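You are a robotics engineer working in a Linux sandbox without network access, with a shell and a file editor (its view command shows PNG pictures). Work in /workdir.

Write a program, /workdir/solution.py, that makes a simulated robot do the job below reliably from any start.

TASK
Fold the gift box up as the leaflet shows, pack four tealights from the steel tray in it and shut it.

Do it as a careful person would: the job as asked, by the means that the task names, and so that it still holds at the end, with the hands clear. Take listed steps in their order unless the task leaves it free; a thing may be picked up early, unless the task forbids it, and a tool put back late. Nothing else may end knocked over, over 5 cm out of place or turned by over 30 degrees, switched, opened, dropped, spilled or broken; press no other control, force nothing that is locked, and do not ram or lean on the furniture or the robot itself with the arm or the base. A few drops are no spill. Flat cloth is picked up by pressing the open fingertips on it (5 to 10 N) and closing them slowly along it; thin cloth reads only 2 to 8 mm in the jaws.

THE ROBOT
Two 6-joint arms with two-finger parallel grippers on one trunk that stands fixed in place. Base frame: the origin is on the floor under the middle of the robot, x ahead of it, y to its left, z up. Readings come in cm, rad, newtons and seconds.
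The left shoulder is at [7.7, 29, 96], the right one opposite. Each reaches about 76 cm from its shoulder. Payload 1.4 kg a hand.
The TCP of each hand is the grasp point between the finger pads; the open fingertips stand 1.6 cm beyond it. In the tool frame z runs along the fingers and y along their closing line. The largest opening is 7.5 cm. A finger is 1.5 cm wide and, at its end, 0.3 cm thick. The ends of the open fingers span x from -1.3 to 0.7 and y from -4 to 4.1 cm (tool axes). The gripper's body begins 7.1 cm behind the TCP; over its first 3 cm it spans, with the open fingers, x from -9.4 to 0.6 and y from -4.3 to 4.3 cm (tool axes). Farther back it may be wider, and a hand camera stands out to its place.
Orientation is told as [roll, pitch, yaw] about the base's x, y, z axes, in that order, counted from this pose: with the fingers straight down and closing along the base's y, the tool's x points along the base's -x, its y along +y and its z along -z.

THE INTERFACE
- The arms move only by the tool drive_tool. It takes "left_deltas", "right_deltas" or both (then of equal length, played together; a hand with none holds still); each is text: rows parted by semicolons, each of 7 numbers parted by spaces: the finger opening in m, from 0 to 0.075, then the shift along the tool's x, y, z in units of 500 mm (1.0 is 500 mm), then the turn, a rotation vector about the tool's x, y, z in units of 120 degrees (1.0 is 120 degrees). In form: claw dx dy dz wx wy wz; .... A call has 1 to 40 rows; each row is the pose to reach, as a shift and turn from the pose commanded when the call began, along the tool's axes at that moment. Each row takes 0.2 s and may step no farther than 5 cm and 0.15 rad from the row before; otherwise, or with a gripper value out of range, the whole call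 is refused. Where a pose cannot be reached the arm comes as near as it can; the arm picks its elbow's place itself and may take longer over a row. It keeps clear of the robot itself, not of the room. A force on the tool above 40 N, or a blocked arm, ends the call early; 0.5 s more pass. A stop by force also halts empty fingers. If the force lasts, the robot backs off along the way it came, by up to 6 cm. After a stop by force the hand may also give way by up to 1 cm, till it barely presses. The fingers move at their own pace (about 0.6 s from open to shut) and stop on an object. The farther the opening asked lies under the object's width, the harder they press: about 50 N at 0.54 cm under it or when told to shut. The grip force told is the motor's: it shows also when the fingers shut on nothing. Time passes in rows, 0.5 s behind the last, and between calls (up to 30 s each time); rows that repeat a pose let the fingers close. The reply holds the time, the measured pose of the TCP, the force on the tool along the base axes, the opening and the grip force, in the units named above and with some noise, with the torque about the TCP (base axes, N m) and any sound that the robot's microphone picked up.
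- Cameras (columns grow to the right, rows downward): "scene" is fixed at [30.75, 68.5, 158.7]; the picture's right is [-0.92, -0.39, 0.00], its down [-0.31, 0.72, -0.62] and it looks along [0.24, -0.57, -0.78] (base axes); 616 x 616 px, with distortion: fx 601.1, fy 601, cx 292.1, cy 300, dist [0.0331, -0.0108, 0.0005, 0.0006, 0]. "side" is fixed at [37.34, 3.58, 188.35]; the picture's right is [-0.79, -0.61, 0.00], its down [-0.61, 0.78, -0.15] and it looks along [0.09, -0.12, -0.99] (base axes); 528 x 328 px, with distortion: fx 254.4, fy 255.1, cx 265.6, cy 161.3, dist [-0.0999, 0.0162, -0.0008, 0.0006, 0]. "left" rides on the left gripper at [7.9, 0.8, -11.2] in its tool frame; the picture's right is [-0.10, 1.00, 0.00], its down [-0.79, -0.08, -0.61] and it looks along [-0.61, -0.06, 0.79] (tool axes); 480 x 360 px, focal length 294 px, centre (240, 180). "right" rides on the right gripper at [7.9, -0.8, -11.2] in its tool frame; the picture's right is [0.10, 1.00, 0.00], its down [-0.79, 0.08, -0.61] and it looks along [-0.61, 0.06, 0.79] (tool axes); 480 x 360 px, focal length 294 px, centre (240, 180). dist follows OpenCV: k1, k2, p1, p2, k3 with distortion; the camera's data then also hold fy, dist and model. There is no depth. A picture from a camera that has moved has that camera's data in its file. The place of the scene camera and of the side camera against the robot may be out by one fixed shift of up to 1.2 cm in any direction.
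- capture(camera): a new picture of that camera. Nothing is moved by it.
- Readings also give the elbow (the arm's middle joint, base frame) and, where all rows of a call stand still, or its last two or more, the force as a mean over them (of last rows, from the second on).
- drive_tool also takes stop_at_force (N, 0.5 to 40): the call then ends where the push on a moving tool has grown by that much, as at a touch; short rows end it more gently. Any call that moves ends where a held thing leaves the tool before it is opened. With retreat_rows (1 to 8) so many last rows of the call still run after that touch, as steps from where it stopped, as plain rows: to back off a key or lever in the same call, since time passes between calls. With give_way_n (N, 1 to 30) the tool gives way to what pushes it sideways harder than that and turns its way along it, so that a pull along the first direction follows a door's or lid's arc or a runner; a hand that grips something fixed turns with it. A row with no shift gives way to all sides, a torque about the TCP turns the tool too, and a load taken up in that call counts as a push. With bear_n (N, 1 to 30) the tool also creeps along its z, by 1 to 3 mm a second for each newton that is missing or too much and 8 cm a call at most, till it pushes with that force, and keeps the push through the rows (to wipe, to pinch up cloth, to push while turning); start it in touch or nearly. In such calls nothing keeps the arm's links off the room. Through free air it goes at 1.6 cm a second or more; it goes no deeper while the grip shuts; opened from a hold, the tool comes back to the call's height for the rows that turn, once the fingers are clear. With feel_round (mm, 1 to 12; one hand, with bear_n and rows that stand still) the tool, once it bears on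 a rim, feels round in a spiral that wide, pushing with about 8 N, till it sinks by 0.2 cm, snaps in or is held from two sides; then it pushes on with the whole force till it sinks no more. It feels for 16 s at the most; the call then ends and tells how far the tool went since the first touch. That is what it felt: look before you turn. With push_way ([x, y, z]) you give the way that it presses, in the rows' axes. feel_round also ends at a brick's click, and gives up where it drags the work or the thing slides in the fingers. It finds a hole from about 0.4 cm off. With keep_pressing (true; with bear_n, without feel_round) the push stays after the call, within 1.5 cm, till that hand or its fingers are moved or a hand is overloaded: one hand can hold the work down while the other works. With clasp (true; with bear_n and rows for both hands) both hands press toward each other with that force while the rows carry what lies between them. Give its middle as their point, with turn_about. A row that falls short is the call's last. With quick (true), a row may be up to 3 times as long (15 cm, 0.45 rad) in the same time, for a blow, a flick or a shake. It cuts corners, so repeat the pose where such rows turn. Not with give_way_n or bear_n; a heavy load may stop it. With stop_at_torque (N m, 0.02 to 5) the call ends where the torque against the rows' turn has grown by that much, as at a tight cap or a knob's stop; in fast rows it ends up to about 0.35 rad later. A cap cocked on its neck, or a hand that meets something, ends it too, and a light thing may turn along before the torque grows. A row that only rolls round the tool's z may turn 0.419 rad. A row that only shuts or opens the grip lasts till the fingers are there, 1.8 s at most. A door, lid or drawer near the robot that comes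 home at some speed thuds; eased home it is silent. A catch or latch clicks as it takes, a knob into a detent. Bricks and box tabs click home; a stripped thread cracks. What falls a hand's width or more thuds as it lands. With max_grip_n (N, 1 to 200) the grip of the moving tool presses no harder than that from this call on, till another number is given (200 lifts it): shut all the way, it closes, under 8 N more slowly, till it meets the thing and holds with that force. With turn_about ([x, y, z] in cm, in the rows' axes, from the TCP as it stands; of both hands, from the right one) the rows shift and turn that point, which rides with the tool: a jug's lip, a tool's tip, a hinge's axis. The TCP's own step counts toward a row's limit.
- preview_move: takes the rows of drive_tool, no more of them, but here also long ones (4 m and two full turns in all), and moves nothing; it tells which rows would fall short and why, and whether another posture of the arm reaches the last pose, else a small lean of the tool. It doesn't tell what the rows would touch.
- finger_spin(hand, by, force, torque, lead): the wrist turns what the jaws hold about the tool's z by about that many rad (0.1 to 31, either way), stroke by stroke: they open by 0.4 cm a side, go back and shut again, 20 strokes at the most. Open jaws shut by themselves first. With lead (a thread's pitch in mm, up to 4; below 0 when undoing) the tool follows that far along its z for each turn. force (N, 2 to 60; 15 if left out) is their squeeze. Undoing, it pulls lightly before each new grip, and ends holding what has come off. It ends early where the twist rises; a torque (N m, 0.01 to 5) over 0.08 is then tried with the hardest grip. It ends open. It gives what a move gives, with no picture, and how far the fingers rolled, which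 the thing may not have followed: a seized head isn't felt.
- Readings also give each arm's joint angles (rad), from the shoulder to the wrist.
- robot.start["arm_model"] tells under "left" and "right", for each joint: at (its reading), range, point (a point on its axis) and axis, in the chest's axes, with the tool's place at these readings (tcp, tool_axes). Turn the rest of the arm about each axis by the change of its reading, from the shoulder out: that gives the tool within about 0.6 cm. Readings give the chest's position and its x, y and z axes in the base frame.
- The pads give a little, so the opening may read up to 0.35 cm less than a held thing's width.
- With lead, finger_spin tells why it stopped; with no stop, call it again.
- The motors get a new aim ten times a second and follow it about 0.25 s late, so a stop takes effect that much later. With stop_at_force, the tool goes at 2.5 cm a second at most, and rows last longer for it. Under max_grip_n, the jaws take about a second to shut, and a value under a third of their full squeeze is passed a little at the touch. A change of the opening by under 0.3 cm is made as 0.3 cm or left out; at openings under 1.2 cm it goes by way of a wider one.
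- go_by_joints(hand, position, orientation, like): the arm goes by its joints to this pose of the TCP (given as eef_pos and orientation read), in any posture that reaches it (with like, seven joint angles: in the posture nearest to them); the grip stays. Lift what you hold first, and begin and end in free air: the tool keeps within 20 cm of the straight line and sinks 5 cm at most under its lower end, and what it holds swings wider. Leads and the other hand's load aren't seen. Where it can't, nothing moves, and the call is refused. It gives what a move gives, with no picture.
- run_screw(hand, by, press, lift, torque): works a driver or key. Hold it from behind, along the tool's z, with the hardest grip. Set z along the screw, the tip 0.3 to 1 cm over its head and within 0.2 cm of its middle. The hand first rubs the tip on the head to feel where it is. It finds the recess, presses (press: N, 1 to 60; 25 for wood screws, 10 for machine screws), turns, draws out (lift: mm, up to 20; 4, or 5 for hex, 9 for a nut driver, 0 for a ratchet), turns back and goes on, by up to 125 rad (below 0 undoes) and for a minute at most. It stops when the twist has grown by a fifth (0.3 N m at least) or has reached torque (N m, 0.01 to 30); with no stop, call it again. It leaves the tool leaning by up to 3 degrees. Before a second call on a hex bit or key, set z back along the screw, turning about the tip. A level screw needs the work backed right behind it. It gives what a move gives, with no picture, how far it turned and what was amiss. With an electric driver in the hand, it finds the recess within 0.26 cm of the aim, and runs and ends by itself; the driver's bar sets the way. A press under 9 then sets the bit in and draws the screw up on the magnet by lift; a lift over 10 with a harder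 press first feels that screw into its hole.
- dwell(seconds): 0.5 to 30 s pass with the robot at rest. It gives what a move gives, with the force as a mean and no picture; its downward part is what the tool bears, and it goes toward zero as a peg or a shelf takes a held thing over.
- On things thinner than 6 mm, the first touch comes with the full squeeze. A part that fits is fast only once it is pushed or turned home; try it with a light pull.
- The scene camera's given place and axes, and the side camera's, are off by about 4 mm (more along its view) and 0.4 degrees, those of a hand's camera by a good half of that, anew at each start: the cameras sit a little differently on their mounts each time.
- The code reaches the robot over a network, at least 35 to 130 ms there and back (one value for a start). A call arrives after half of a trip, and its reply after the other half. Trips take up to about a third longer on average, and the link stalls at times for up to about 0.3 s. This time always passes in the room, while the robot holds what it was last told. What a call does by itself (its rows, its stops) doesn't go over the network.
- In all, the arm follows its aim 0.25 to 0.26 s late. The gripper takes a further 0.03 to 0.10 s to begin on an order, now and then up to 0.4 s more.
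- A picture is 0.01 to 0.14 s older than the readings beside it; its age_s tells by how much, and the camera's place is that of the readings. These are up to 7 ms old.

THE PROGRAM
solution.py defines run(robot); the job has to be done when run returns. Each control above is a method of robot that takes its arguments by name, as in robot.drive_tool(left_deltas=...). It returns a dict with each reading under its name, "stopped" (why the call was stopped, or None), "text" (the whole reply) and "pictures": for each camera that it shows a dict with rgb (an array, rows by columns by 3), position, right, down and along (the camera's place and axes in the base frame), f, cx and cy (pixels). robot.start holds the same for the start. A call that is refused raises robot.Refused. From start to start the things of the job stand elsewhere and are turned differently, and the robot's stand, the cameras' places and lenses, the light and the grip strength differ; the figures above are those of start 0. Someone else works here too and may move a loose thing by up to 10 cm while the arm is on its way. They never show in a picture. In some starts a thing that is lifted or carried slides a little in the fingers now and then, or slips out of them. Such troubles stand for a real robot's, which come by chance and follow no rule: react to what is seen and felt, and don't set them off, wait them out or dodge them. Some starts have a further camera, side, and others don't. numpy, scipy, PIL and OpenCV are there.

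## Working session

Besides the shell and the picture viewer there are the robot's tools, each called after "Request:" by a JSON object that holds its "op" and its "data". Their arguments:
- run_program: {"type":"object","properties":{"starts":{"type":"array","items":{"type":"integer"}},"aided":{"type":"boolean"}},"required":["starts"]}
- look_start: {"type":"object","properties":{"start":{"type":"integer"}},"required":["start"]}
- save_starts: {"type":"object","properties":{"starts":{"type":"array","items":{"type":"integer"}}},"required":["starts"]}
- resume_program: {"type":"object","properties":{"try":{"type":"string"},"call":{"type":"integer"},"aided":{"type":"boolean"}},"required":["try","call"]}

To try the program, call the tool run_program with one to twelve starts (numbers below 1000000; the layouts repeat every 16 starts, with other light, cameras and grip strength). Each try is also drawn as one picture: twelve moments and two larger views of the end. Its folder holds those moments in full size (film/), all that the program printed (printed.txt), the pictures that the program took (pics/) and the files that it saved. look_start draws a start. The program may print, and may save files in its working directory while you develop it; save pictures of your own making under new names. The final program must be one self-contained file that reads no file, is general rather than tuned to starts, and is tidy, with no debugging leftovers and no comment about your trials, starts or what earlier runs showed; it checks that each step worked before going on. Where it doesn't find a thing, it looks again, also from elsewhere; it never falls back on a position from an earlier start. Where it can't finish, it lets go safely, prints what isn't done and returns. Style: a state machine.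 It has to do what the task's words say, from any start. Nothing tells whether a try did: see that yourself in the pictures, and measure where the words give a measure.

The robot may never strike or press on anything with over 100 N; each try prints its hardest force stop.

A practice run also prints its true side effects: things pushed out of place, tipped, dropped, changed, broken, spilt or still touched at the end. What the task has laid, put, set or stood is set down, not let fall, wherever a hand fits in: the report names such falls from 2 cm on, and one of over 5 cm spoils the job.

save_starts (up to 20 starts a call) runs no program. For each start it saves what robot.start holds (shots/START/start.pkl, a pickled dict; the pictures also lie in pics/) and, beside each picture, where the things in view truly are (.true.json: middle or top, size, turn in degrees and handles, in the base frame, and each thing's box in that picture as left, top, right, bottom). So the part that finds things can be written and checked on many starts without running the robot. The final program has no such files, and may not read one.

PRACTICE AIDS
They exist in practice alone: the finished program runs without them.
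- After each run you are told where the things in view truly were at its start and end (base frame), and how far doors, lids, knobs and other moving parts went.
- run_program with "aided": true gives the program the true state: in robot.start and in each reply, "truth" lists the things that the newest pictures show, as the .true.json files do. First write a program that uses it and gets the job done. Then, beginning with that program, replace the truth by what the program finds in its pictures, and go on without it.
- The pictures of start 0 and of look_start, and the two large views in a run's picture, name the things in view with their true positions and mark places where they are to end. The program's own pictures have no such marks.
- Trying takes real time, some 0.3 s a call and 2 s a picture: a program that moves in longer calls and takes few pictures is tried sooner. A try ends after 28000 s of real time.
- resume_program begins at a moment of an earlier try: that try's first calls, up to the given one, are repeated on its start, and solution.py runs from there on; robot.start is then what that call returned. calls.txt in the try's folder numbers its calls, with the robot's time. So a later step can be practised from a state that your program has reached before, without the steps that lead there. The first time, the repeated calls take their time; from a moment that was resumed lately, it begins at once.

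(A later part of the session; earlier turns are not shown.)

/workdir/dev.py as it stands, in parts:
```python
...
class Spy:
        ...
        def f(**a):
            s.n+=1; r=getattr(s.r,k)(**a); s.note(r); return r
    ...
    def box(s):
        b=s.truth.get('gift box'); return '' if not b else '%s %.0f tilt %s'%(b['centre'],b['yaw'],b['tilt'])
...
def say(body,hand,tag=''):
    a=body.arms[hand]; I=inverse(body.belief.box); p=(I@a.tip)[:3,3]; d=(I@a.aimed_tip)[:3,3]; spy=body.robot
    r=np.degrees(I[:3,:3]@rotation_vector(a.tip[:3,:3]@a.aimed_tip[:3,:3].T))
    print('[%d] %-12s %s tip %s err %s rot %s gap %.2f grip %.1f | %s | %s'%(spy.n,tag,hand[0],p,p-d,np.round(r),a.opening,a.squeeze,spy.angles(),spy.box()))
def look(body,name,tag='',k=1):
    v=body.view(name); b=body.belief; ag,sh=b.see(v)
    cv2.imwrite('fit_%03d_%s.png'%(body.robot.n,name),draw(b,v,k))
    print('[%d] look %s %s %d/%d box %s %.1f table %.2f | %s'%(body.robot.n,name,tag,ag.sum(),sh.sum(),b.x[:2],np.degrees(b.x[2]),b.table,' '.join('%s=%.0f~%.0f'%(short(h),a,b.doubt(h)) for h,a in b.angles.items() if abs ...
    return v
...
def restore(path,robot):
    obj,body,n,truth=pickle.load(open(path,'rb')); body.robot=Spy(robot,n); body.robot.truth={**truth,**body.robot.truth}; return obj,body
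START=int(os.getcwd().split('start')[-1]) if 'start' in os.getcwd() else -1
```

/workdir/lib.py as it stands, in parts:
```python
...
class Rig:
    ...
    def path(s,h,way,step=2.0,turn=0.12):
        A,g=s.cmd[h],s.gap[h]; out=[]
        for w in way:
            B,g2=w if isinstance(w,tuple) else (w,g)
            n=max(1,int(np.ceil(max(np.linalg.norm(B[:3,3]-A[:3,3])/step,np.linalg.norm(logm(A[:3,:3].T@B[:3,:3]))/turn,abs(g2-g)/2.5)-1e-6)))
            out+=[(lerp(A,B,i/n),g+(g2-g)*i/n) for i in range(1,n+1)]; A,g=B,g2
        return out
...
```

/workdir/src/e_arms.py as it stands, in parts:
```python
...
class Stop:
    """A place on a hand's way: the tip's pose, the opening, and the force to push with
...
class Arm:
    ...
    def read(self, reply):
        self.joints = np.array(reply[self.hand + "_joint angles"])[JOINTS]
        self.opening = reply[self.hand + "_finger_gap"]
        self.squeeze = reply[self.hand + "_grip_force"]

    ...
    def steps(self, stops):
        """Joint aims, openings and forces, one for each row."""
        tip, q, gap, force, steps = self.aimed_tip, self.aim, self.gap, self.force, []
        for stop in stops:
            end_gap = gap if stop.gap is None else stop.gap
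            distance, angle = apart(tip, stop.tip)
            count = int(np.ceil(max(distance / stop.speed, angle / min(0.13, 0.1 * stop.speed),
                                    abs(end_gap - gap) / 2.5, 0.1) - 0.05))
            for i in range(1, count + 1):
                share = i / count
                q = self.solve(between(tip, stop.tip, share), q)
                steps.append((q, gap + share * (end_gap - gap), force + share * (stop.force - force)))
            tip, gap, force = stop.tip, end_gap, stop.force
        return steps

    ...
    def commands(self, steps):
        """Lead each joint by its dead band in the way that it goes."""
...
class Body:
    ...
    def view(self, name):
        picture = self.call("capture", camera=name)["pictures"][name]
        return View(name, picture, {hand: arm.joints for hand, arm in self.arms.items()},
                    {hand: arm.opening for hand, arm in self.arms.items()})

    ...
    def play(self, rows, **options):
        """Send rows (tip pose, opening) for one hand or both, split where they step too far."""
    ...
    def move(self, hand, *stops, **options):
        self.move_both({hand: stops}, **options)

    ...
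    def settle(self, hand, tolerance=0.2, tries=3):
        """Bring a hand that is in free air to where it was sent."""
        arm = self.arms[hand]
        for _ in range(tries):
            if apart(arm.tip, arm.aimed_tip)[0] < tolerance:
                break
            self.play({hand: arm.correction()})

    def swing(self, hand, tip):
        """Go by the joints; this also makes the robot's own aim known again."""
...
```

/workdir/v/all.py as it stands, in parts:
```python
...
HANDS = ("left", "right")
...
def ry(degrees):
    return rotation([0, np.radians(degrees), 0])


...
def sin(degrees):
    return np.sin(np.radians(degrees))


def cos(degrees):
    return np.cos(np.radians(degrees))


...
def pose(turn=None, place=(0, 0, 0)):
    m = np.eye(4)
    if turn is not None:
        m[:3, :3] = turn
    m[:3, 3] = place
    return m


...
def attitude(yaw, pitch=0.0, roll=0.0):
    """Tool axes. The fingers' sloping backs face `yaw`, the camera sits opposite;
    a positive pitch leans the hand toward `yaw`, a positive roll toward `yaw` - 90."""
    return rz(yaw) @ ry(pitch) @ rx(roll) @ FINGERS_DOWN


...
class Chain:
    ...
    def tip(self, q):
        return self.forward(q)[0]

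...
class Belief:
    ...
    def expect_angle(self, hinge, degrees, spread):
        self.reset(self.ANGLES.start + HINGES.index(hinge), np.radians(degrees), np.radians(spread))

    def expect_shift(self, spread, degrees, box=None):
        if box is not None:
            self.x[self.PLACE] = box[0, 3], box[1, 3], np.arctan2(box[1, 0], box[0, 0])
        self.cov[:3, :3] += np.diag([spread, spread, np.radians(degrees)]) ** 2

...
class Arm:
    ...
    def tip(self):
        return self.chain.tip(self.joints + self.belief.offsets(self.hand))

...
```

Request:
{"op": "run_program", "data": {"starts": [4,20,36], "aided": true}}

```text
start 4: the program ran to its end; ended at 47 s after 32 calls; force stops 0; side effects: none; picture: runs/008_start4/film.png
truly, at the start (base frame, cm): gift box middle [36.0, 14.0, 74.1], turned -172.0 degrees; tealight middle [29.7, -34.6, 75.4], turned 81.0 degrees; gift box inside top [36.0, 13.8, 74.3], turned -172.0 degrees; tealight middle [41.8, -36.0, 75.4], turned 61.0 degrees; tealight middle [35.9, -29.2, 75.4], turned 101.0 degrees; tealight middle [35.6, -41.4, 75.4], turned 41.0 degrees; steel tray middle [35.7, -35.3, 74.6], turned -139.0 degrees; gift box right lid wing middle [29.5, -9.1, 74.1], turned to 0.0 degrees (shut 90.0, open 0.0); gift box right back ear middle [27.1, 1.6, 74.1], turned to 0.0 degrees (shut 90.0, open 0.0); gift box lid middle [39.0, -7.5, 74.1], turned to 0.0 degrees (shut 90.0, open 0.0); gift box back wall middle [37.5, 3.0, 74.1], turned to -0.0 degrees (shut 90.0, open 0.0); gift box right side middle [25.5, 12.5, 74.1], turned to 0.0 degrees (shut 90.0, open 0.0); gift box lid flap middle [40.4, -17.5, 74.1], turned to 0.0 degrees (shut 90.0, open 0.0); gift box left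 lid wing middle [48.5, -6.5, 74.1], turned to 0.0 degrees (shut 90.0, open 0.0); gift box left back ear middle [47.9, 4.5, 74.1], turned to 0.0 degrees (shut 90.0, open 0.0); gift box right front ear middle [24.0, 23.6, 74.1], turned to -0.0 degrees (shut 90.0, open 0.0)
truly, at the end (base frame, cm): gift box middle [36.2, 13.9, 74.2], turned -172.0 degrees; tealight middle [29.7, -34.6, 75.4], turned 81.0 degrees; gift box inside top [36.2, 13.7, 74.3], turned -172.0 degrees; tealight middle [41.8, -36.0, 75.4], turned 61.0 degrees; tealight middle [35.9, -29.2, 75.4], turned 101.0 degrees; tealight middle [35.6, -41.4, 75.4], turned 41.0 degrees; gift box left side middle [46.7, 15.3, 74.2], turned to 0.1 degrees (shut 90.0, open 0.0); gift box left front ear middle [45.2, 26.4, 74.2], turned to 0.0 degrees (shut 90.0, open 0.0); gift box left back ear middle [48.1, 4.4, 74.2], turned to 0.0 degrees (shut 90.0, open 0.0); gift box front wall middle [34.7, 24.9, 74.2], turned to 0.0 degrees (shut 90.0, open 0.0); gift box back wall middle [37.6, 2.9, 74.2], turned to 0.0 degrees (shut 90.0, open 0.0); gift box wall top middle [34.4, 27.6, 74.2], turned to -0.0 degrees (shut 90.0, open 0.0); steel tray middle [35.7, -35.3, 74.6], turned -139.0 degrees; gift box inner wall middle [34.0, 30.3, 74.2], turned to -0.0 degrees (shut 90.0, open 0.0); gift box right side middle [25.7, 12.5, 74.2], turned to 0.0 degrees (shut 90.0, open 0.0); gift box left lid wing middle [48.5, -6.6, 74.2], turned to 0.0 degrees (shut 90.0, open 0.0)
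truly, parts that move: gift box right lid wing turns from 90 (shut) to 0 (open) degrees: 0 at the start, 0 to 0 on the way, 0 at the end; gift box right back ear turns from 90 (shut) to 0 (open) degrees: 0 at the start, 0 to 0 on the way, 0 at the end; gift box lid turns from 90 (shut) to 0 (open) degrees: 0 at the start, 0 to 0 on the way, 0 at the end; gift box back wall turns from 90 (shut) to 0 (open) degrees: -0 at the start, -0 to -0 on the way, 0 at the end; gift box right side turns from 90 (shut) to 0 (open) degrees: 0 at the start, 0 to 0 on the way, 0 at the end; gift box lid flap turns from 90 (shut) to 0 (open) degrees: 0 at the start, 0 to 0 on the way, 0 at the end; gift box left lid wing turns from 90 (shut) to 0 (open) degrees: 0 at the start, 0 to 0 on the way, 0 at the end; gift box left back ear turns from 90 (shut) to 0 (open) degrees: 0 at the start, 0 to 0 on the way, 0 at the end
 table 74.01 | 
[7] look left  52/129 box [36.66 13.57] -171.6 table 74.01 | 
[8]              l tip [-9.64 -0.03  1.13] err [ 0.06 -0.03  0.13] rot [-0.  0. -0.] gap 7.51 grip 0.0 |  | [36.0, 14.0, 74.1] -172 tilt 0
CHECKPOINT pre call 9
[10] down         l tip [-9.58  0.03 -0.21] err [ 0.11  0.03 -0.34] rot [-0. -0. -0.] gap 7.48 grip 0.1 |  | [36.0, 14.0, 74.1] -172 tilt 0
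[11] closed       l tip [-9.38  0.11 -0.16] err [ 0.04  0.11 -0.3 ] rot [ 0.  0. -0.] gap 7.04 grip 8.6 | s-=0.7 | [36.0, 14.0, 74.1] -172 tilt 0
[12] t=0          l tip [-9.39  0.18 -0.02] err [ 0.08  0.18 -0.28] rot [ 1. -0. -0.] gap 7.00 grip 7.8 | s-=3.1 | [36.0, 14.0, 74.1] -172 tilt 0
[13] t=3          l tip [-9.41  0.22  0.19] err [ 0.04  0.22 -0.26] rot [ 1. -0. -0.] gap 7.00 grip 6.6 | s-=7.6 | [36.0, 14.0, 74.1] -172 tilt 0
[14] t=6          l tip [-9.34  0.25  0.38] err [ 0.09  0.25 -0.25] rot [ 1. -0. -0.] gap 6.97 grip 6.0 | s-=11.9 | [36.0, 14.0, 74.1] -172 tilt 0
[15] t=10         l tip [-8.9   0.09  0.52] err [ 0.48  0.09 -0.35] rot [ 1. -0.  0.] gap 5.30 grip 0.0 |  | [36.3, 14.0, 74.1] -172 tilt 0
[18] t=15         l tip [-8.26  0.21  0.51] err [ 0.25  0.21 -0.43] rot [ 1. -1.  0.] gap 3.71 grip 0.0 |  | [36.5, 14.1, 74.1] -172 tilt 0
[19] t=20         l tip [-7.69  0.19  0.45] err [ 0.01  0.19 -0.45] rot [ 1. -0. -0.] gap 1.97 grip 0.0 |  | [36.8, 14.1, 74.2] -173 tilt 0
[20] t=25         l tip [-6.92  0.18  0.05] err [-0.07  0.18 -0.63] rot [ 1. -0.  0.] gap 0.00 grip 29.5 |  | [36.9, 14.2, 74.1] -173 tilt 0
[23] t=30         l tip [-6.5   0.19  0.02] err [-0.55  0.19 -0.24] rot [ 2.  1. -0.] gap 0.00 grip 28.6 |  | [36.7, 14.1, 74.1] -173 tilt 0
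[24] t=35         l tip [-6.41  0.15 -0.02] err [-0.46  0.15 -0.28] rot [1. 0. 0.] gap 0.00 grip 28.9 |  | [36.6, 14.1, 74.1] -173 tilt 0
[25] t=40         l tip [-6.39  0.06 -0.08] err [-0.44  0.06 -0.34] rot [1. 0. 0.] gap 0.00 grip 28.7 |  | [36.6, 14.1, 74.1] -173 tilt 0
[28] unload       l tip [-6.62  0.24  0.25] err [-0.67  0.24 -0.01] rot [1. 1. 0.] gap 0.00 grip 28.9 |  | [36.6, 14.1, 74.1] -173 tilt 0
[29] off          l tip [-10.27   0.45   9.12] err [-1.27  0.45  0.12] rot [1. 3. 0.] gap 7.51 grip 0.0 |  | [36.2, 13.9, 74.2] -172 tilt 0
[30] wait         l tip [-9.01 -0.06  9.02] err [-0.01 -0.06  0.02] rot [ 0.  0. -0.] gap 7.51 grip 0.1 |  | [36.2, 13.9, 74.2] -172 tilt 0
[31] wait20       l tip [-9.12 -0.07  8.99] err [-0.12 -0.07 -0.01] rot [ 0.  0. -0.] gap 7.51 grip 0.0 |  | [36.2, 13.9, 74.2] -172 tilt 0

start 20: the program ran to its end; ended at 48 s after 35 calls; force stops 0; side effects: none; picture: runs/008_start20/film.png
truly, at the start (base frame, cm): gift box middle [36.0, 14.0, 74.1], turned -172.0 degrees; tealight middle [29.7, -34.6, 75.4], turned 81.0 degrees; gift box inside top [36.0, 13.8, 74.3], turned -172.0 degrees; tealight middle [41.8, -36.0, 75.4], turned 61.0 degrees; tealight middle [35.9, -29.2, 75.4], turned 101.0 degrees; tealight middle [35.6, -41.4, 75.4], turned 41.0 degrees; gift box right back ear middle [27.1, 1.6, 74.1], turned to 0.0 degrees (shut 90.0, open 0.0); steel tray middle [35.7, -35.3, 74.6], turned -139.0 degrees; gift box right lid wing middle [29.5, -9.1, 74.1], turned to 0.0 degrees (shut 90.0, open 0.0); gift box back wall middle [37.5, 3.0, 74.1], turned to -0.0 degrees (shut 90.0, open 0.0); gift box lid middle [39.0, -7.5, 74.1], turned to 0.0 degrees (shut 90.0, open 0.0); gift box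 right side middle [25.5, 12.5, 74.1], turned to 0.0 degrees (shut 90.0, open 0.0); gift box lid flap middle [40.4, -17.5, 74.1], turned to 0.0 degrees (shut 90.0, open 0.0); gift box left lid wing middle [48.5, -6.5, 74.1], turned to 0.0 degrees (shut 90.0, open 0.0); gift box left back ear middle [47.9, 4.5, 74.1], turned to 0.0 degrees (shut 90.0, open 0.0); gift box right front ear middle [24.0, 23.6, 74.1], turned to -0.0 degrees (shut 90.0, open 0.0)
truly, at the end (base frame, cm): gift box middle [36.0, 13.8, 74.1], turned -172.0 degrees; tealight middle [29.7, -34.6, 75.4], turned 81.0 degrees; gift box inside top [36.1, 13.7, 74.3], turned -172.0 degrees; tealight middle [41.8, -36.0, 75.4], turned 61.0 degrees; tealight middle [35.9, -29.2, 75.4], turned 101.0 degrees; tealight middle [35.6, -41.4, 75.4], turned 41.0 degrees; gift box left side middle [46.5, 15.3, 74.2], turned to 0.0 degrees (shut 90.0, open 0.0); gift box left back ear middle [48.0, 4.4, 74.2], turned to 0.0 degrees (shut 90.0, open 0.0); gift box left front ear middle [44.9, 26.4, 74.2], turned to 0.0 degrees (shut 90.0, open 0.0); gift box back wall middle [37.6, 2.9, 74.2], turned to 0.0 degrees (shut 90.0, open 0.0); gift box front wall middle [34.5, 24.8, 74.2], turned to 0.0 degrees (shut 90.0, open 0.0); gift box wall top middle [34.1, 27.5, 74.2], turned to -0.0 degrees (shut 90.0, open 0.0); steel tray middle [35.7, -35.3, 74.6], turned -139.0 degrees; gift box inner wall middle [33.8, 30.2, 74.2], turned to -0.0 degrees (shut 90.0, open 0.0); gift box right side middle [25.6, 12.4, 74.2], turned to 0.0 degrees (shut 90.0, open 0.0); gift box left lid wing middle [48.5, -6.6, 74.2], turned to 0.0 degrees (shut 90.0, open 0.0)
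truly, parts that move: gift box right back ear turns from 90 (shut) to 0 (open) degrees: 0 at the start, 0 to 0 on the way, 0 at the end; gift box right lid wing turns from 90 (shut) to 0 (open) degrees: 0 at the start, 0 to 0 on the way, 0 at the end; gift box back wall turns from 90 (shut) to 0 (open) degrees: -0 at the start, -0 to -0 on the way, 0 at the end; gift box lid turns from 90 (shut) to 0 (open) degrees: 0 at the start, 0 to 0 on the way, 0 at the end; gift box right side turns from 90 (shut) to 0 (open) degrees: 0 at the start, 0 to 0 on the way, 0 at the end; gift box lid flap turns from 90 (shut) to 0 (open) degrees: 0 at the start, 0 to 0 on the way, 0 at the end; gift box left lid wing turns from 90 (shut) to 0 (open) degrees: 0 at the start, 0 to 0 on the way, 0 at the end; gift box left back ear turns from 90 (shut) to 0 (open) degrees: 0 at the start, 0 to 0 on the way, 0 at the end
table 74.00 | 
[7] look left  47/130 box [36.67 13.59] -172.1 table 73.99 | 
[11]              l tip [-9.75  0.03  1.11] err [-0.05  0.03  0.11] rot [-0.  0.  0.] gap 7.50 grip 0.2 |  | [36.0, 14.0, 74.1] -172 tilt 0
CHECKPOINT pre call 12
[13] down         l tip [-9.51 -0.01 -0.14] err [ 0.19 -0.   -0.27] rot [ 0. -0. -0.] gap 7.49 grip 0.1 |  | [36.0, 14.0, 74.1] -172 tilt 0
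[14] closed       l tip [-9.35  0.06 -0.08] err [ 0.07  0.06 -0.22] rot [ 0.  0. -0.] gap 7.07 grip 9.7 | s-=0.6 | [36.0, 14.0, 74.1] -172 tilt 0
[15] t=0          l tip [-9.31  0.15  0.1 ] err [ 0.17  0.15 -0.16] rot [ 1. -0. -0.] gap 7.07 grip 9.4 | s-=2.9 | [36.0, 14.0, 74.1] -172 tilt 0
[16] t=3          l tip [-9.27  0.16  0.25] err [ 0.21  0.16 -0.19] rot [ 1. -1. -0.] gap 7.06 grip 8.7 | s-=7.2 | [36.0, 14.0, 74.1] -172 tilt 0
[17] t=6          l tip [-8.95  0.15  0.34] err [ 0.51  0.15 -0.29] rot [ 1. -1.  0.] gap 5.68 grip 0.0 |  | [36.0, 13.9, 74.1] -172 tilt 0
[18] t=10         l tip [-8.41  0.24  0.47] err [ 0.34  0.24 -0.28] rot [ 1. -1.  0.] gap 4.42 grip 0.1 |  | [36.1, 14.0, 74.1] -172 tilt 0
[21] t=15         l tip [-7.71  0.19  0.49] err [ 0.37  0.19 -0.34] rot [ 1. -0.  0.] gap 2.79 grip 0.0 |  | [36.2, 14.0, 74.1] -172 tilt 0
[22] t=20         l tip [-7.07  0.22  0.38] err [ 0.19  0.22 -0.36] rot [ 1. -0.  0.] gap 1.32 grip 0.0 |  | [36.3, 14.0, 74.1] -172 tilt 0
[23] t=25         l tip [-6.35  0.16  0.01] err [ 0.2   0.16 -0.53] rot [ 1. -1. -0.] gap 0.00 grip 27.0 |  | [36.4, 14.0, 74.1] -172 tilt 0
[26] t=30         l tip [-6.17  0.05 -0.08] err [-0.22  0.05 -0.34] rot [ 1. -0. -0.] gap 0.00 grip 26.3 |  | [36.4, 14.0, 74.1] -172 tilt 0
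[27] t=35         l tip [-6.07 -0.1  -0.18] err [-0.13 -0.1  -0.44] rot [ 1. -0. -0.] gap 0.00 grip 26.2 |  | [36.4, 14.0, 74.1] -172 tilt 0
[28] t=40         l tip [-6.12 -0.05 -0.18] err [-0.17 -0.05 -0.44] rot [ 1. -0. -0.] gap 0.00 grip 26.6 |  | [36.4, 14.0, 74.1] -172 tilt 0
[31] unload       l tip [-6.51  0.25  0.31] err [-0.56  0.25  0.05] rot [1. 2. 0.] gap 0.00 grip 26.9 |  | [36.3, 14.0, 74.1] -172 tilt 0
[32] off          l tip [-10.16   0.61   9.15] err [-1.16  0.61  0.15] rot [1. 3. 0.] gap 7.50 grip 0.0 |  | [36.0, 13.8, 74.1] -172 tilt 0
[33] wait         l tip [-9.01  0.08  9.14] err [-0.01  0.08  0.14] rot [ 0. -0. -0.] gap 7.50 grip 0.0 |  | [36.0, 13.8, 74.1] -172 tilt 0
[34] wait20       l tip [-9.05  0.05  9.01] err [-0.05  0.05  0.01] rot [ 0. -0. -0.] gap 7.50 grip 0.2 |  | [36.0, 13.8, 74.1] -172 tilt 0

start 36: the program ran to its end; ended at 47 s after 32 calls; force stops 0; side effects: none; picture: runs/008_start36/film.png
truly, at the start (base frame, cm): gift box middle [36.0, 14.0, 74.1], turned -172.0 degrees; tealight middle [29.7, -34.6, 75.4], turned 81.0 degrees; gift box inside top [36.0, 13.8, 74.3], turned -172.0 degrees; tealight middle [41.8, -36.0, 75.4], turned 61.0 degrees; tealight middle [35.9, -29.2, 75.4], turned 101.0 degrees; tealight middle [35.6, -41.4, 75.4], turned 41.0 degrees; steel tray middle [35.7, -35.3, 74.6], turned -139.0 degrees; gift box right lid wing middle [29.5, -9.1, 74.1], turned to 0.0 degrees (shut 90.0, open 0.0); gift box right back ear middle [27.1, 1.6, 74.1], turned to 0.0 degrees (shut 90.0, open 0.0); gift box lid middle [39.0, -7.5, 74.1], turned to 0.0 degrees (shut 90.0, open 0.0); gift box back wall middle [37.5, 3.0, 74.1], turned to -0.0 degrees (shut 90.0, open 0.0);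 gift box right side middle [25.5, 12.5, 74.1], turned to 0.0 degrees (shut 90.0, open 0.0); gift box lid flap middle [40.4, -17.5, 74.1], turned to 0.0 degrees (shut 90.0, open 0.0); gift box left lid wing middle [48.5, -6.5, 74.1], turned to 0.0 degrees (shut 90.0, open 0.0); gift box left back ear middle [47.9, 4.5, 74.1], turned to 0.0 degrees (shut 90.0, open 0.0); gift box left side middle [46.4, 15.4, 74.1], turned to 0.0 degrees (shut 90.0, open 0.0)
truly, at the end (base frame, cm): gift box middle [35.9, 13.9, 74.2], turned -172.0 degrees; tealight middle [29.7, -34.6, 75.4], turned 81.0 degrees; gift box inside top [35.9, 13.7, 74.3], turned -172.0 degrees; tealight middle [41.8, -36.0, 75.4], turned 61.0 degrees; tealight middle [35.9, -29.2, 75.4], turned 101.0 degrees; tealight middle [35.6, -41.4, 75.4], turned 41.0 degrees; gift box left side middle [46.3, 15.3, 74.2], turned to 0.3 degrees (shut 90.0, open 0.0); gift box left front ear middle [44.8, 26.4, 74.2], turned to 0.0 degrees (shut 90.0, open 0.0); gift box left back ear middle [47.8, 4.3, 74.2], turned to 0.0 degrees (shut 90.0, open 0.0); gift box front wall middle [34.4, 24.8, 74.2], turned to 0.1 degrees (shut 90.0, open 0.0); gift box back wall middle [37.3, 2.9, 74.2], turned to 0.0 degrees (shut 90.0, open 0.0); gift box wall top middle [34.0, 27.6, 74.2], turned to 0.0 degrees (shut 90.0, open 0.0); steel tray middle [35.7, -35.3, 74.6], turned -139.0 degrees; gift box inner wall middle [33.7, 30.2, 74.2], turned to 0.0 degrees (shut 90.0, open 0.0); gift box right side middle [25.4, 12.5, 74.2], turned to 0.0 degrees (shut 90.0, open 0.0); gift box left lid wing middle [48.3, -6.6, 74.2], turned to 0.0 degrees (shut 90.0, open 0.0)
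truly, parts that move: gift box right lid wing turns from 90 (shut) to 0 (open) degrees: 0 at the start, 0 to 0 on the way, 0 at the end; gift box right back ear turns from 90 (shut) to 0 (open) degrees: 0 at the start, 0 to 0 on the way, 0 at the end; gift box lid turns from 90 (shut) to 0 (open) degrees: 0 at the start, 0 to 0 on the way, 0 at the end; gift box back wall turns from 90 (shut) to 0 (open) degrees: -0 at the start, -0 to -0 on the way, 0 at the end; gift box right side turns from 90 (shut) to 0 (open) degrees: 0 at the start, 0 to 0 on the way, 0 at the end; gift box lid flap turns from 90 (shut) to 0 (open) degrees: 0 at the start, 0 to 0 on the way, 0 at the end; gift box left lid wing turns from 90 (shut) to 0 (open) degrees: 0 at the start, 0 to 0 on the way, 0 at the end; gift box left back ear turns from 90 (shut) to 0 (open) degrees: 0 at the start, 0 to 0 on the way, 0 at the end
6 13.9 ] -171.9 table 74.01 | 
[7] look left  51/124 box [36.52 13.83] -171.8 table 74.00 | 
[8]              l tip [-9.58 -0.02  1.07] err [ 0.12 -0.02  0.07] rot [-0.  0. -0.] gap 7.50 grip 0.0 |  | [36.0, 14.0, 74.1] -172 tilt 0
CHECKPOINT pre call 9
[10] down         l tip [-9.64  0.07 -0.13] err [ 0.05  0.07 -0.26] rot [-0. -0. -0.] gap 7.48 grip 0.0 |  | [36.0, 14.0, 74.1] -172 tilt 0
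[11] closed       l tip [-9.48  0.08 -0.03] err [-0.06  0.08 -0.17] rot [ 0. -0. -0.] gap 7.00 grip 4.6 |  | [36.0, 14.0, 74.1] -172 tilt 0
[12] t=0          l tip [-9.43  0.26  0.11] err [ 0.02  0.26 -0.15] rot [ 1. -0. -0.] gap 7.00 grip 3.7 | s-=3.0 | [36.0, 14.0, 74.1] -172 tilt 0
[13] t=3          l tip [-9.43  0.24  0.32] err [ 0.01  0.24 -0.13] rot [ 1. -0. -0.] gap 6.99 grip 3.7 | s-=7.1 | [36.0, 14.0, 74.1] -172 tilt 0
[14] t=6          l tip [-8.76  0.08  0.29] err [ 0.66  0.08 -0.33] rot [ 0. -1.  1.] gap 4.19 grip 0.0 |  | [36.3, 14.0, 74.1] -172 tilt 0
[15] t=10         l tip [-7.94  0.09  0.26] err [ 0.07  0.09 -0.36] rot [1. 0. 0.] gap 1.73 grip 0.1 |  | [36.7, 14.2, 74.1] -172 tilt 0
[18] t=15         l tip [-7.33  0.08  0.1 ] err [-0.55  0.08 -0.38] rot [ 1.  1. -0.] gap 0.00 grip 4.3 |  | [37.0, 14.3, 74.1] -173 tilt 0
[19] t=20         l tip [-6.76  0.13  0.15] err [-0.81  0.13 -0.11] rot [ 1.  1. -0.] gap 0.00 grip 4.5 |  | [36.5, 14.2, 74.1] -173 tilt 0
[20] t=25         l tip [-6.54  0.16  0.13] err [-0.59  0.16 -0.13] rot [ 1.  1. -0.] gap 0.00 grip 3.9 |  | [36.3, 14.1, 74.1] -172 tilt 0
[23] t=30         l tip [-6.39  0.21  0.14] err [-0.44  0.21 -0.12] rot [ 1.  0. -0.] gap 0.00 grip 4.3 |  | [36.2, 14.1, 74.1] -173 tilt 0
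[24] t=35         l tip [-6.26  0.13  0.1 ] err [-0.31  0.13 -0.16] rot [ 1.  0. -0.] gap 0.00 grip 4.5 |  | [36.1, 14.1, 74.1] -172 tilt 0
[25] t=40         l tip [-6.25  0.08  0.08] err [-0.3   0.08 -0.18] rot [ 1.  0. -0.] gap 0.00 grip 4.2 |  | [36.1, 14.1, 74.1] -173 tilt 0
[28] unload       l tip [-6.37  0.12  0.32] err [-0.42  0.12  0.06] rot [1. 1. 0.] gap 0.00 grip 3.9 |  | [36.1, 14.1, 74.1] -172 tilt 0
[29] off          l tip [-10.11   0.39   9.26] err [-1.11  0.39  0.26] rot [1. 3. 0.] gap 7.50 grip 0.1 |  | [35.9, 13.9, 74.2] -172 tilt 0
[30] wait         l tip [-8.84 -0.11  9.13] err [ 0.16 -0.11  0.13] rot [-0. -0. -0.] gap 7.50 grip 0.1 |  | [35.9, 13.9, 74.2] -172 tilt 0
[31] wait20       l tip [-9.   -0.06  9.18] err [-0.   -0.06  0.18] rot [ 0. -0. -0.] gap 7.50 grip 0.1 |  | [35.9, 13.9, 74.2] -172 tilt 0
```

```bash
cd /workdir; cat >> dev.py <<'E'
if START>=0: sys.stdout=open('log.txt','w',buffering=1)
E
cat > solution.py <<'E'
import sys; sys.path.insert(0,'/workdir')
from dev import *
def run(robot):
    _,b=restore('/workdir/runs/008_start4/pre.pkl',robot); be=b.belief; spy=b.robot
    L,R=HANDS; a=b.arms[L]
    def S(p,yaw,pitch=0,roll=0,gap=None,F=(0,0,0),v=2.5,aside=0): return Stop(be.box@pose(attitude(yaw,pitch,roll),p),gap,be.box[:3,:3]@F,v,aside)
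    ang=lambda: spy.truth['gift box left side']['now']
    def trial(N,P,pitch,ts,v=1.0,share=0.8):
        def pinch(t,g,P,share=1.0,gap=None,d=-5.95,v=1.0):
            return Stop(be.box@pose(ry(t)@attitude(90,pitch),[d-g/2*cos(t),0,0.26+g/2*sin(t)]),gap,(0,0,-P),v,-g/2*share)
        b.move(L,S([-9.7,0,1],90,pitch,gap=7.5)); b.settle(L)
        b.move(L,pinch(-2,7.5,0,v=0.5),pinch(-2,7.5,P,share-0.2))
        rows=a.commands(a.steps([pinch(-2,6.95,P,share)]*6)); rows=[(r[0],0) for r in rows]; a.gap=0
        b.play({L:rows},max_grip_n=N); out='N%g P%g pitch %g share %g z %.2f: '%(N,P,pitch,share,a.tip[2,3]-be.table)
        for t in ts:
            b.move(L,pinch(t,a.opening,P,v=v)); out+=' t%g:%.1f(%.2f,%.1f)'%(t,ang(),a.opening,a.squeeze)
            if ang()<1 and t>1: break
        print(out)
        a.gap=a.opening; b.move(L,S([-9.7,0,5],90,pitch,gap=7.5),max_grip_n=50); print('   rest %.1f'%ang(),spy.box())
        be.expect_shift(0.5,2); b.move(L,S([-9.7,0,9],90,0)); look(b,L); b.view('side')
    slow=[0,2,4,5,6,7,8,9,10,12,14,16,18,20]
    trial(8,14,0,slow)
    trial(8,14,0,[20],v=3)
    trial(8,14,20,slow)
    trial(8,14,-20,slow)
    trial(8,14,0,slow,share=0.5)
    trial(3,8,0,slow)
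    trial(16,24,0,slow)
E
```

```text
(no output)
```

Request:
{"op": "resume_program", "data": {"try": "008_start4", "call": 9, "aided": true}}

```text
start 4: the program crashed; ended at 73 s after 66 calls; force stops 1, the hardest at 40 N; side effects: gift is still touched; picture: runs/009_start4/film.png
truly, at the start (base frame, cm): gift box middle [36.0, 14.0, 74.1], turned -172.0 degrees; tealight middle [29.7, -34.6, 75.4], turned 81.0 degrees; gift box inside top [36.0, 13.8, 74.3], turned -172.0 degrees; tealight middle [41.8, -36.0, 75.4], turned 61.0 degrees; tealight middle [35.9, -29.2, 75.4], turned 101.0 degrees; tealight middle [35.6, -41.4, 75.4], turned 41.0 degrees; steel tray middle [35.7, -35.3, 74.6], turned -139.0 degrees; gift box right lid wing middle [29.5, -9.1, 74.1], turned to 0.0 degrees (shut 90.0, open 0.0); gift box right back ear middle [27.1, 1.6, 74.1], turned to 0.0 degrees (shut 90.0, open 0.0); gift box lid middle [39.0, -7.5, 74.1], turned to 0.0 degrees (shut 90.0, open 0.0); gift box back wall middle [37.5, 3.0, 74.1], turned to -0.0 degrees (shut 90.0, open 0.0); gift box right side middle [25.5, 12.5, 74.1], turned to 0.0 degrees (shut 90.0, open 0.0); gift box lid flap middle [40.4, -17.5, 74.1], turned to 0.0 degrees (shut 90.0, open 0.0); gift box left lid wing middle [48.5, -6.5, 74.1], turned to 0.0 degrees (shut 90.0, open 0.0); gift box left back ear middle [47.9, 4.5, 74.1], turned to 0.0 degrees (shut 90.0, open 0.0); gift box right front ear middle [24.0, 23.6, 74.1], turned to -0.0 degrees (shut 90.0, open 0.0)
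truly, at the end (base frame, cm): gift box middle [36.2, 13.7, 74.1], turned -172.0 degrees; tealight middle [29.7, -34.6, 75.4], turned 81.0 degrees; gift box inside top [36.2, 13.6, 74.3], turned -172.0 degrees; tealight middle [41.8, -36.0, 75.4], turned 61.0 degrees; tealight middle [35.9, -29.2, 75.4], turned 101.0 degrees; tealight middle [35.6, -41.4, 75.4], turned 41.0 degrees; gift box left side middle [46.7, 15.2, 74.2], turned to 0.6 degrees (shut 90.0, open 0.0); gift box left back ear middle [48.1, 4.2, 74.2], turned to 0.1 degrees (shut 90.0, open 0.0); gift box left front ear middle [45.2, 26.3, 74.2], turned to 0.0 degrees (shut 90.0, open 0.0); gift box back wall middle [37.7, 2.8, 74.2], turned to 0.0 degrees (shut 90.0, open 0.0); gift box front wall middle [34.7, 24.7, 74.2], turned to 0.0 degrees (shut 90.0, open 0.0); gift box wall top middle [34.3, 27.4, 74.2], turned to -0.0 degrees (shut 90.0, open 0.0); gift box inner wall middle [34.0, 30.1, 74.2], turned to -0.0 degrees (shut 90.0, open 0.0); gift box right side middle [25.7, 12.3, 74.2], turned to 0.0 degrees (shut 90.0, open 0.0); steel tray middle [35.7, -35.3, 74.6], turned -139.0 degrees; gift box left lid wing middle [48.6, -6.7, 74.2], turned to 0.0 degrees (shut 90.0, open 0.0)
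truly, parts that move: gift box right lid wing turns from 90 (shut) to 0 (open) degrees: 0 at the start, 0 to 0 on the way, 0 at the end; gift box right back ear turns from 90 (shut) to 0 (open) degrees: 0 at the start, 0 to 0 on the way, 0 at the end; gift box lid turns from 90 (shut) to 0 (open) degrees: 0 at the start, 0 to 0 on the way, 0 at the end; gift box back wall turns from 90 (shut) to 0 (open) degrees: -0 at the start, -0 to -0 on the way, 0 at the end; gift box right side turns from 90 (shut) to 0 (open) degrees: 0 at the start, 0 to 0 on the way, 0 at the end; gift box lid flap turns from 90 (shut) to 0 (open) degrees: 0 at the start, 0 to 0 on the way, 0 at the end; gift box left lid wing turns from 90 (shut) to 0 (open) degrees: 0 at the start, 0 to 0 on the way, 0 at the end; gift box left back ear turns from 90 (shut) to 0 (open) degrees: 0 at the start, 0 to 0.1 on the way, 0.1 at the end
Traceback (most recent call last):
  File "solution.py", line 26, in run
    trial(8,14,0,slow,share=0.5)
    ~~~~~^^^^^^^^^^^^^^^^^^^^^^^
  File "solution.py", line 12, in trial
    b.move(L,pinch(-2,7.5,0,v=0.5),pinch(-2,7.5,P,share-0.2))
    ~~~~~~^^^^^^^^^^^^^^^^^^^^^^^^^^^^^^^^^^^^^^^^^^^^^^^^^^^
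  File "/workdir/v/all.py", line 720, in move
    self.move_both({hand: stops}, **options)
    ~~~~~~~~~~~~~~^^^^^^^^^^^^^^^^^^^^^^^^^^
  File "/workdir/v/all.py", line 723, in move_both
    self.play({hand: self.arms[hand].commands(self.arms[hand].steps(stops))
    ~~~~~~~~~^^^^^^^^^^^^^^^^^^^^^^^^^^^^^^^^^^^^^^^^^^^^^^^^^^^^^^^^^^^^^^
  File "/workdir/v/all.py", line 717, in play
    raise Stopped(reply["stopped"])
dev.Stopped: stopped in row 3 (left hand): the force on the tool passed its limit at 40 N (the readings are from after the stop); the commanded pose is now the measured one
```

```bash
cd /workdir; cat $(ls -d runs/* | tail -1)/log.txt
```

```text
N8 P14 pitch 0 share 0.8 z -0.11:  t0:1.6(7.24,8.9) t2:4.8(7.24,7.9) t4:7.8(7.24,7.4) t5:9.3(7.21,6.9) t6:11.0(7.21,6.3) t7:12.0(7.21,5.7) t8:0.0(6.09,0.0)
   rest 0.0 [36.1, 14.0, 74.2] -172 tilt 0
[25] look left  103/159 box [36.88 13.79] -171.1 table 74.00 | 
N8 P14 pitch 0 share 0.8 z -0.18:  t20:0.0(4.83,0.2)
   rest 0.1 [36.1, 13.9, 74.1] -172 tilt 0
[35] look left  104/162 box [37.02 13.68] -171.4 table 74.00 | 
N8 P14 pitch 20 share 0.8 z -0.11:  t0:3.2(6.49,8.1) t2:5.9(6.49,7.9) t4:8.6(6.49,7.0) t5:9.8(6.49,6.2) t6:10.7(6.49,6.2) t7:12.1(6.46,6.1) t8:12.9(6.46,5.2) t9:0.5(5.17,0.1)
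   rest 0.5 [36.2, 13.8, 74.2] -172 tilt 0
[53] look left  84/163 box [37.35 13.42] -171.5 table 74.00 | 
N8 P14 pitch -20 share 0.8 z -0.02:  t0:4.2(6.70,6.4) t2:6.6(6.70,6.0) t4:9.3(6.66,4.9) t5:9.9(6.43,8.3) t6:11.5(6.39,8.1) t7:12.4(6.39,7.6) t8:0.6(5.30,0.0)
   rest 0.6 [36.2, 13.7, 74.2] -172 tilt 0
[69] look left  109/156 box [37.1  13.66] -171.6 table 74.00 | 
   [75] !! stopped in row 3 (left hand): the force on the tool passed its limit at 40 N (the readings are from after the stop); the commanded pose is now the measured one ['stops so far: 1, the hardest at 40 N', 'stopped in row 3 (left hand): the force on the tool passed its limit at 40 N (the readings are from after the stop); the commanded pose is now the measured one']
```

```bash
cd /workdir; python3 - <<'E'
s=open('src/e_arms.py').read()
s=s.replace("""                                    abs(end_gap - gap) / 2.5, 0.1) - 0.05))""","""                                    abs(end_gap - gap) / 2.5,
                                    np.linalg.norm(stop.force[:3] - force[:3]) / 4, 0.1) - 0.05))""")
open('src/e_arms.py','w').write(s)
s=open('solution.py').read()
s=s[:s.index("    trial(8,14,0,slow)")]+"""    slow=[0,2,4,6,7,8,9,10,11,12,14,16,18,20,24,28]
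    trial(3,12,0,slow)
    trial(14,18,0,slow)
    trial(20,22,0,slow)
    trial(14,18,-20,slow)
    trial(14,18,20,slow)
"""
s=s.replace("out+=' t%g:%.1f(%.2f,%.1f)'%(t,ang(),a.opening,a.squeeze)","out+=' t%g:%.1f(%.2f,%.1f,%.0f)'%(t,ang(),a.opening,a.squeeze,spy.last['left_force'][2])")
open('solution.py','w').write(s)
E
```

```text
(no output)
```

Request:
{"op": "resume_program", "data": {"try": "008_start4", "call": 9, "aided": true}}

```text
start 4: the program ran to its end; ended at 114 s after 100 calls; force stops 0; side effects: none; picture: runs/010_start4/film.png
truly, at the start (base frame, cm): gift box middle [36.0, 14.0, 74.1], turned -172.0 degrees; tealight middle [29.7, -34.6, 75.4], turned 81.0 degrees; gift box inside top [36.0, 13.8, 74.3], turned -172.0 degrees; tealight middle [41.8, -36.0, 75.4], turned 61.0 degrees; tealight middle [35.9, -29.2, 75.4], turned 101.0 degrees; tealight middle [35.6, -41.4, 75.4], turned 41.0 degrees; steel tray middle [35.7, -35.3, 74.6], turned -139.0 degrees; gift box right lid wing middle [29.5, -9.1, 74.1], turned to 0.0 degrees (shut 90.0, open 0.0); gift box right back ear middle [27.1, 1.6, 74.1], turned to 0.0 degrees (shut 90.0, open 0.0); gift box lid middle [39.0, -7.5, 74.1], turned to 0.0 degrees (shut 90.0, open 0.0); gift box back wall middle [37.5, 3.0, 74.1], turned to -0.0 degrees (shut 90.0, open 0.0); gift box right side middle [25.5, 12.5, 74.1], turned to 0.0 degrees (shut 90.0, open 0.0); gift box lid flap middle [40.4, -17.5, 74.1], turned to 0.0 degrees (shut 90.0, open 0.0); gift box left lid wing middle [48.5, -6.5, 74.1], turned to 0.0 degrees (shut 90.0, open 0.0); gift box left back ear middle [47.9, 4.5, 74.1], turned to 0.0 degrees (shut 90.0, open 0.0); gift box right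 front ear middle [24.0, 23.6, 74.1], turned to -0.0 degrees (shut 90.0, open 0.0)
truly, at the end (base frame, cm): gift box middle [34.7, 13.2, 74.2], turned -171.0 degrees; tealight middle [29.7, -34.6, 75.4], turned 81.0 degrees; gift box inside top [34.7, 13.0, 74.3], turned -171.0 degrees; tealight middle [41.8, -36.0, 75.4], turned 61.0 degrees; tealight middle [35.9, -29.2, 75.4], turned 101.0 degrees; tealight middle [35.6, -41.4, 75.4], turned 41.0 degrees; gift box left side middle [45.1, 14.9, 74.5], turned to 9.3 degrees (shut 90.0, open 0.0); gift box left front ear middle [43.3, 26.0, 74.5], turned to -0.0 degrees (shut 90.0, open 0.0); gift box left back ear middle [46.8, 4.0, 74.5], turned to 0.0 degrees (shut 90.0, open 0.0); gift box front wall middle [33.0, 24.2, 74.2], turned to 0.1 degrees (shut 90.0, open 0.0); gift box back wall middle [36.5, 2.3, 74.1], turned to -0.0 degrees (shut 90.0, open 0.0); gift box wall top middle [32.5, 26.9, 74.2], turned to -0.0 degrees (shut 90.0, open 0.0); steel tray middle [35.7, -35.3, 74.6], turned -139.0 degrees; gift box inner wall middle [32.1, 29.5, 74.2], turned to -0.0 degrees (shut 90.0, open 0.0); gift box right side middle [24.3, 11.5, 74.2], turned to 0.0 degrees (shut 90.0, open 0.0); gift box left lid wing middle [47.6, -7.0, 74.2], turned to 0.0 degrees (shut 90.0, open 0.0)
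truly, parts that move: gift box right lid wing turns from 90 (shut) to 0 (open) degrees: 0 at the start, 0 to 0 on the way, 0 at the end; gift box right back ear turns from 90 (shut) to 0 (open) degrees: 0 at the start, 0 to 0 on the way, 0 at the end; gift box lid turns from 90 (shut) to 0 (open) degrees: 0 at the start, 0 to 0 on the way, 0 at the end; gift box back wall turns from 90 (shut) to 0 (open) degrees: -0 at the start, -0 to -0 on the way, -0 at the end; gift box right side turns from 90 (shut) to 0 (open) degrees: 0 at the start, 0 to 0 on the way, 0 at the end; gift box lid flap turns from 90 (shut) to 0 (open) degrees: 0 at the start, 0 to 0 on the way, 0 at the end; gift box left lid wing turns from 90 (shut) to 0 (open) degrees: 0 at the start, 0 to 0 on the way, 0 at the end; gift box left back ear turns from 90 (shut) to 0 (open) degrees: 0 at the start, 0 to 0 on the way, 0 at the end
```

```bash
cd /workdir; cat $(ls -d runs/* | tail -1)/log.txt
```

```text
N3 P12 pitch 0 share 0.8 z -0.09:  t0:2.5(6.94,3.7,11) t2:5.3(6.94,3.4,10) t4:0.4(4.18,0.5,10)
   rest 0.4 [36.4, 14.1, 74.1] -172 tilt 0
[19] look left  100/161 box [37.22 13.9 ] -171.4 table 74.01 | 
N14 P18 pitch 0 share 0.8 z -0.22:  t0:3.0(7.04,8.8,16) t2:5.6(6.22,5.2,10) t4:0.8(5.07,0.2,15)
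   rest 0.8 [36.2, 14.0, 74.2] -172 tilt 0
[30] look left  105/160 box [37.12 13.88] -171.3 table 74.00 | 
N20 P22 pitch 0 share 0.8 z -0.30:  t0:3.6(6.66,16.4,20) t2:6.7(6.63,17.3,20) t4:9.5(6.60,16.4,19) t6:12.0(6.60,17.0,19) t7:13.1(6.60,16.4,19) t8:14.9(6.56,17.1,19) t9:16.2(6.56,16.0,19) t10:2.3(4.18,0.0,16) t11:2.3(2.55,0.1,17) t12:2.3(1.22,0.0,17) t14:2.3(0.00,0.0,16) t16:2.3(0.00,0.1,16) t18:2.3(0.00,0.0,16) t20:2.3(0.00,0.1,16) t24:2.3(0.00,0.0,15) t28:2.3(0.00,0.0,14)
   rest 2.3 [35.7, 13.7, 74.2] -172 tilt 0
[56] look left  101/159 box [36.71 13.52] -170.9 table 74.00 | 
N14 P18 pitch -20 share 0.8 z -0.08:  t0:5.5(7.11,9.9,16) t2:7.9(7.11,9.3,15) t4:11.6(6.94,9.7,14) t6:14.6(6.77,9.9,16) t7:16.1(6.77,8.8,15) t8:17.0(6.77,8.5,16) t9:19.0(6.60,9.1,16) t10:20.5(6.60,8.4,15) t11:5.4(5.27,0.0,15) t12:5.4(3.64,0.1,13) t14:5.4(1.67,0.1,12) t16:5.4(0.00,40.7,12) t18:5.4(0.00,40.4,9) t20:5.4(0.00,40.7,9) t24:5.4(0.00,40.1,8) t28:5.4(0.00,40.3,11)
   rest 5.4 [34.9, 13.7, 74.2] -171 tilt 0
[82] look left  109/155 box [35.94 13.68] -170.1 table 74.00 | 
N14 P18 pitch 20 share 0.8 z -0.13:  t0:8.7(6.46,9.7,16) t2:11.2(6.43,10.0,16) t4:14.0(6.43,7.7,16) t6:16.7(6.29,9.4,17) t7:18.6(6.15,10.3,15) t8:19.6(6.15,10.2,16) t9:20.4(6.12,9.3,17) t10:21.9(6.12,8.1,16) t11:23.8(5.98,9.3,16) t12:24.9(5.95,8.5,15) t14:9.3(4.96,0.0,14) t16:9.3(3.60,0.1,15) t18:9.3(1.87,0.1,15) t20:9.3(0.00,3.7,14) t24:9.3(0.00,3.6,13) t28:9.3(0.00,3.1,14)
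   rest 9.3 [34.7, 13.2, 74.2] -171 tilt 0
[108] look left  76/162 box [35.97 12.99] -170.2 table 74.00 | 
```

```bash
cd /workdir; cat > solution.py <<'E'
import sys; sys.path.insert(0,'/workdir')
from dev import *
def run(robot):
    _,b=restore('/workdir/runs/008_start4/pre.pkl',robot); be=b.belief; spy=b.robot
    L,R=HANDS; a=b.arms[L]
    def S(p,yaw,pitch=0,roll=0,gap=None,F=(0,0,0),v=2.5,aside=0): return Stop(be.box@pose(attitude(yaw,pitch,roll),p),gap,be.box[:3,:3]@F,v,aside)
    ang=lambda: spy.truth['gift box left side']['now']
    b.swing(R,S([-8,22,14],260,-10).tip); look(b,R)
    b.move(R,S([-9.7,12,5],262,-48)); b.settle(R); look(b,R)
    b.move(R,S([-9.7,5,2.0],262,-48)); b.settle(R); say(b,R)
    Y=-4
    def trial(N,P,pitch,ts,v=1.0,share=0.8,pics=False):
        def pinch(t,g,P,share=1.0,gap=None,d=-5.95,v=1.0):
            return Stop(be.box@pose(ry(t)@attitude(90,pitch),[d-g/2*cos(t),Y,0.26+g/2*sin(t)]),gap,(0,0,-P),v,-g/2*share)
        b.move(L,S([-9.7,Y,1],90,pitch,gap=7.5)); b.settle(L)
        b.move(L,pinch(-2,7.5,0,v=0.5),pinch(-2,7.5,P,share-0.2))
        rows=a.commands(a.steps([pinch(-2,6.95,P,share)]*6)); rows=[(r[0],0) for r in rows]; a.gap=0
        b.play({L:rows},max_grip_n=N); out='N%g P%g pitch %g share %g z %.2f: '%(N,P,pitch,share,a.tip[2,3]-be.table)
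        last=0
        for t in ts:
            b.move(L,pinch(t,a.opening,P,v=v)); out+=' t%g:%.1f(%.2f,%.1f,%.0f)'%(t,ang(),a.opening,a.squeeze,spy.last['left_force'][2])
            if ang()<last-3: break
            last=ang()
            if pics: cv2.imwrite('p%03d_t%d.png'%(spy.n,t),b.view(R).rgb[:,:,::-1])
        print(out)
        a.gap=a.opening; b.move(L,S([-9.7,Y,5],90,pitch,gap=7.5),max_grip_n=50); print('   rest %.1f'%ang(),spy.box())
        be.expect_shift(0.5,2); be.expect_angle('side-',ang(),2); b.move(L,S([-9.7,Y,7],90,-20)); look(b,L); b.view(R)
    b.move(L,S([-9.7,Y,5],90,-20)); 
    slow=[0,2,4,6,8,9,10,11,12,14,16,18,20,24,28,32]
    trial(14,24,-20,slow,pics=True)
    trial(14,24,-20,slow)
    trial(14,24,-20,slow,pics=True)
E
```

```text
(no output)
```

Request:
{"op": "resume_program", "data": {"try": "008_start4", "call": 9, "aided": true}}

```text
start 4: the program ran to its end; ended at 66 s after 66 calls; force stops 0; side effects: none; picture: runs/011_start4/film.png
truly, at the start (base frame, cm): gift box middle [36.0, 14.0, 74.1], turned -172.0 degrees; tealight middle [29.7, -34.6, 75.4], turned 81.0 degrees; gift box inside top [36.0, 13.8, 74.3], turned -172.0 degrees; tealight middle [41.8, -36.0, 75.4], turned 61.0 degrees; tealight middle [35.9, -29.2, 75.4], turned 101.0 degrees; tealight middle [35.6, -41.4, 75.4], turned 41.0 degrees; steel tray middle [35.7, -35.3, 74.6], turned -139.0 degrees; gift box right lid wing middle [29.5, -9.1, 74.1], turned to 0.0 degrees (shut 90.0, open 0.0); gift box right back ear middle [27.1, 1.6, 74.1], turned to 0.0 degrees (shut 90.0, open 0.0); gift box lid middle [39.0, -7.5, 74.1], turned to 0.0 degrees (shut 90.0, open 0.0); gift box back wall middle [37.5, 3.0, 74.1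], turned to -0.0 degrees (shut 90.0, open 0.0); gift box right side middle [25.5, 12.5, 74.1], turned to 0.0 degrees (shut 90.0, open 0.0); gift box lid flap middle [40.4, -17.5, 74.1], turned to 0.0 degrees (shut 90.0, open 0.0); gift box left lid wing middle [48.5, -6.5, 74.1], turned to 0.0 degrees (shut 90.0, open 0.0); gift box left back ear middle [47.9, 4.5, 74.1], turned to 0.0 degrees (shut 90.0, open 0.0); gift box right front ear middle [24.0, 23.6, 74.1], turned to -0.0 degrees (shut 90.0, open 0.0)
truly, at the end (base frame, cm): gift box middle [35.8, 14.4, 74.1], turned -171.0 degrees; tealight middle [29.7, -34.6, 75.4], turned 81.0 degrees; gift box inside top [35.8, 14.3, 74.3], turned -171.0 degrees; tealight middle [41.8, -36.0, 75.4], turned 61.0 degrees; tealight middle [35.9, -29.2, 75.4], turned 101.0 degrees; tealight middle [35.6, -41.4, 75.4], turned 41.0 degrees; gift box left back ear middle [47.9, 5.1, 74.2], turned to 0.0 degrees (shut 90.0, open 0.0); gift box left side middle [46.3, 16.0, 74.2], turned to 0.0 degrees (shut 90.0, open 0.0); gift box back wall middle [37.5, 3.5, 74.2], turned to 0.0 degrees (shut 90.0, open 0.0); gift box left front ear middle [44.6, 27.1, 74.2], turned to 0.0 degrees (shut 90.0, open 0.0); gift box left lid wing middle [48.6, -5.8, 74.2], turned to 0.0 degrees (shut 90.0, open 0.0); gift box front wall middle [34.2, 25.4, 74.2], turned to 0.0 degrees (shut 90.0, open 0.0); gift box wall top middle [33.8, 28.1, 74.2], turned to -0.0 degrees (shut 90.0, open 0.0); gift box lid middle [39.1, -6.9, 74.2], turned to -0.0 degrees (shut 90.0, open 0.0); gift box inner wall middle [33.3, 30.8, 74.2], turned to -0.0 degrees (shut 90.0, open 0.0); gift box right back ear middle [27.0, 2.0, 74.2], turned to 0.0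 degrees (shut 90.0, open 0.0)
truly, parts that move: gift box right lid wing turns from 90 (shut) to 0 (open) degrees: 0 at the start, 0 to 0 on the way, 0 at the end; gift box right back ear turns from 90 (shut) to 0 (open) degrees: 0 at the start, 0 to 0 on the way, 0 at the end; gift box lid turns from 90 (shut) to 0 (open) degrees: 0 at the start, 0 to 0 on the way, -0 at the end; gift box back wall turns from 90 (shut) to 0 (open) degrees: -0 at the start, -0 to -0 on the way, 0 at the end; gift box right side turns from 90 (shut) to 0 (open) degrees: 0 at the start, 0 to 0 on the way, 0 at the end; gift box lid flap turns from 90 (shut) to 0 (open) degrees: 0 at the start, 0 to 0 on the way, 0 at the end; gift box left lid wing turns from 90 (shut) to 0 (open) degrees: 0 at the start, 0 to 0 on the way, 0 at the end; gift box left back ear turns from 90 (shut) to 0 (open) degrees: 0 at the start, 0 to 0 on the way, 0 at the end
```

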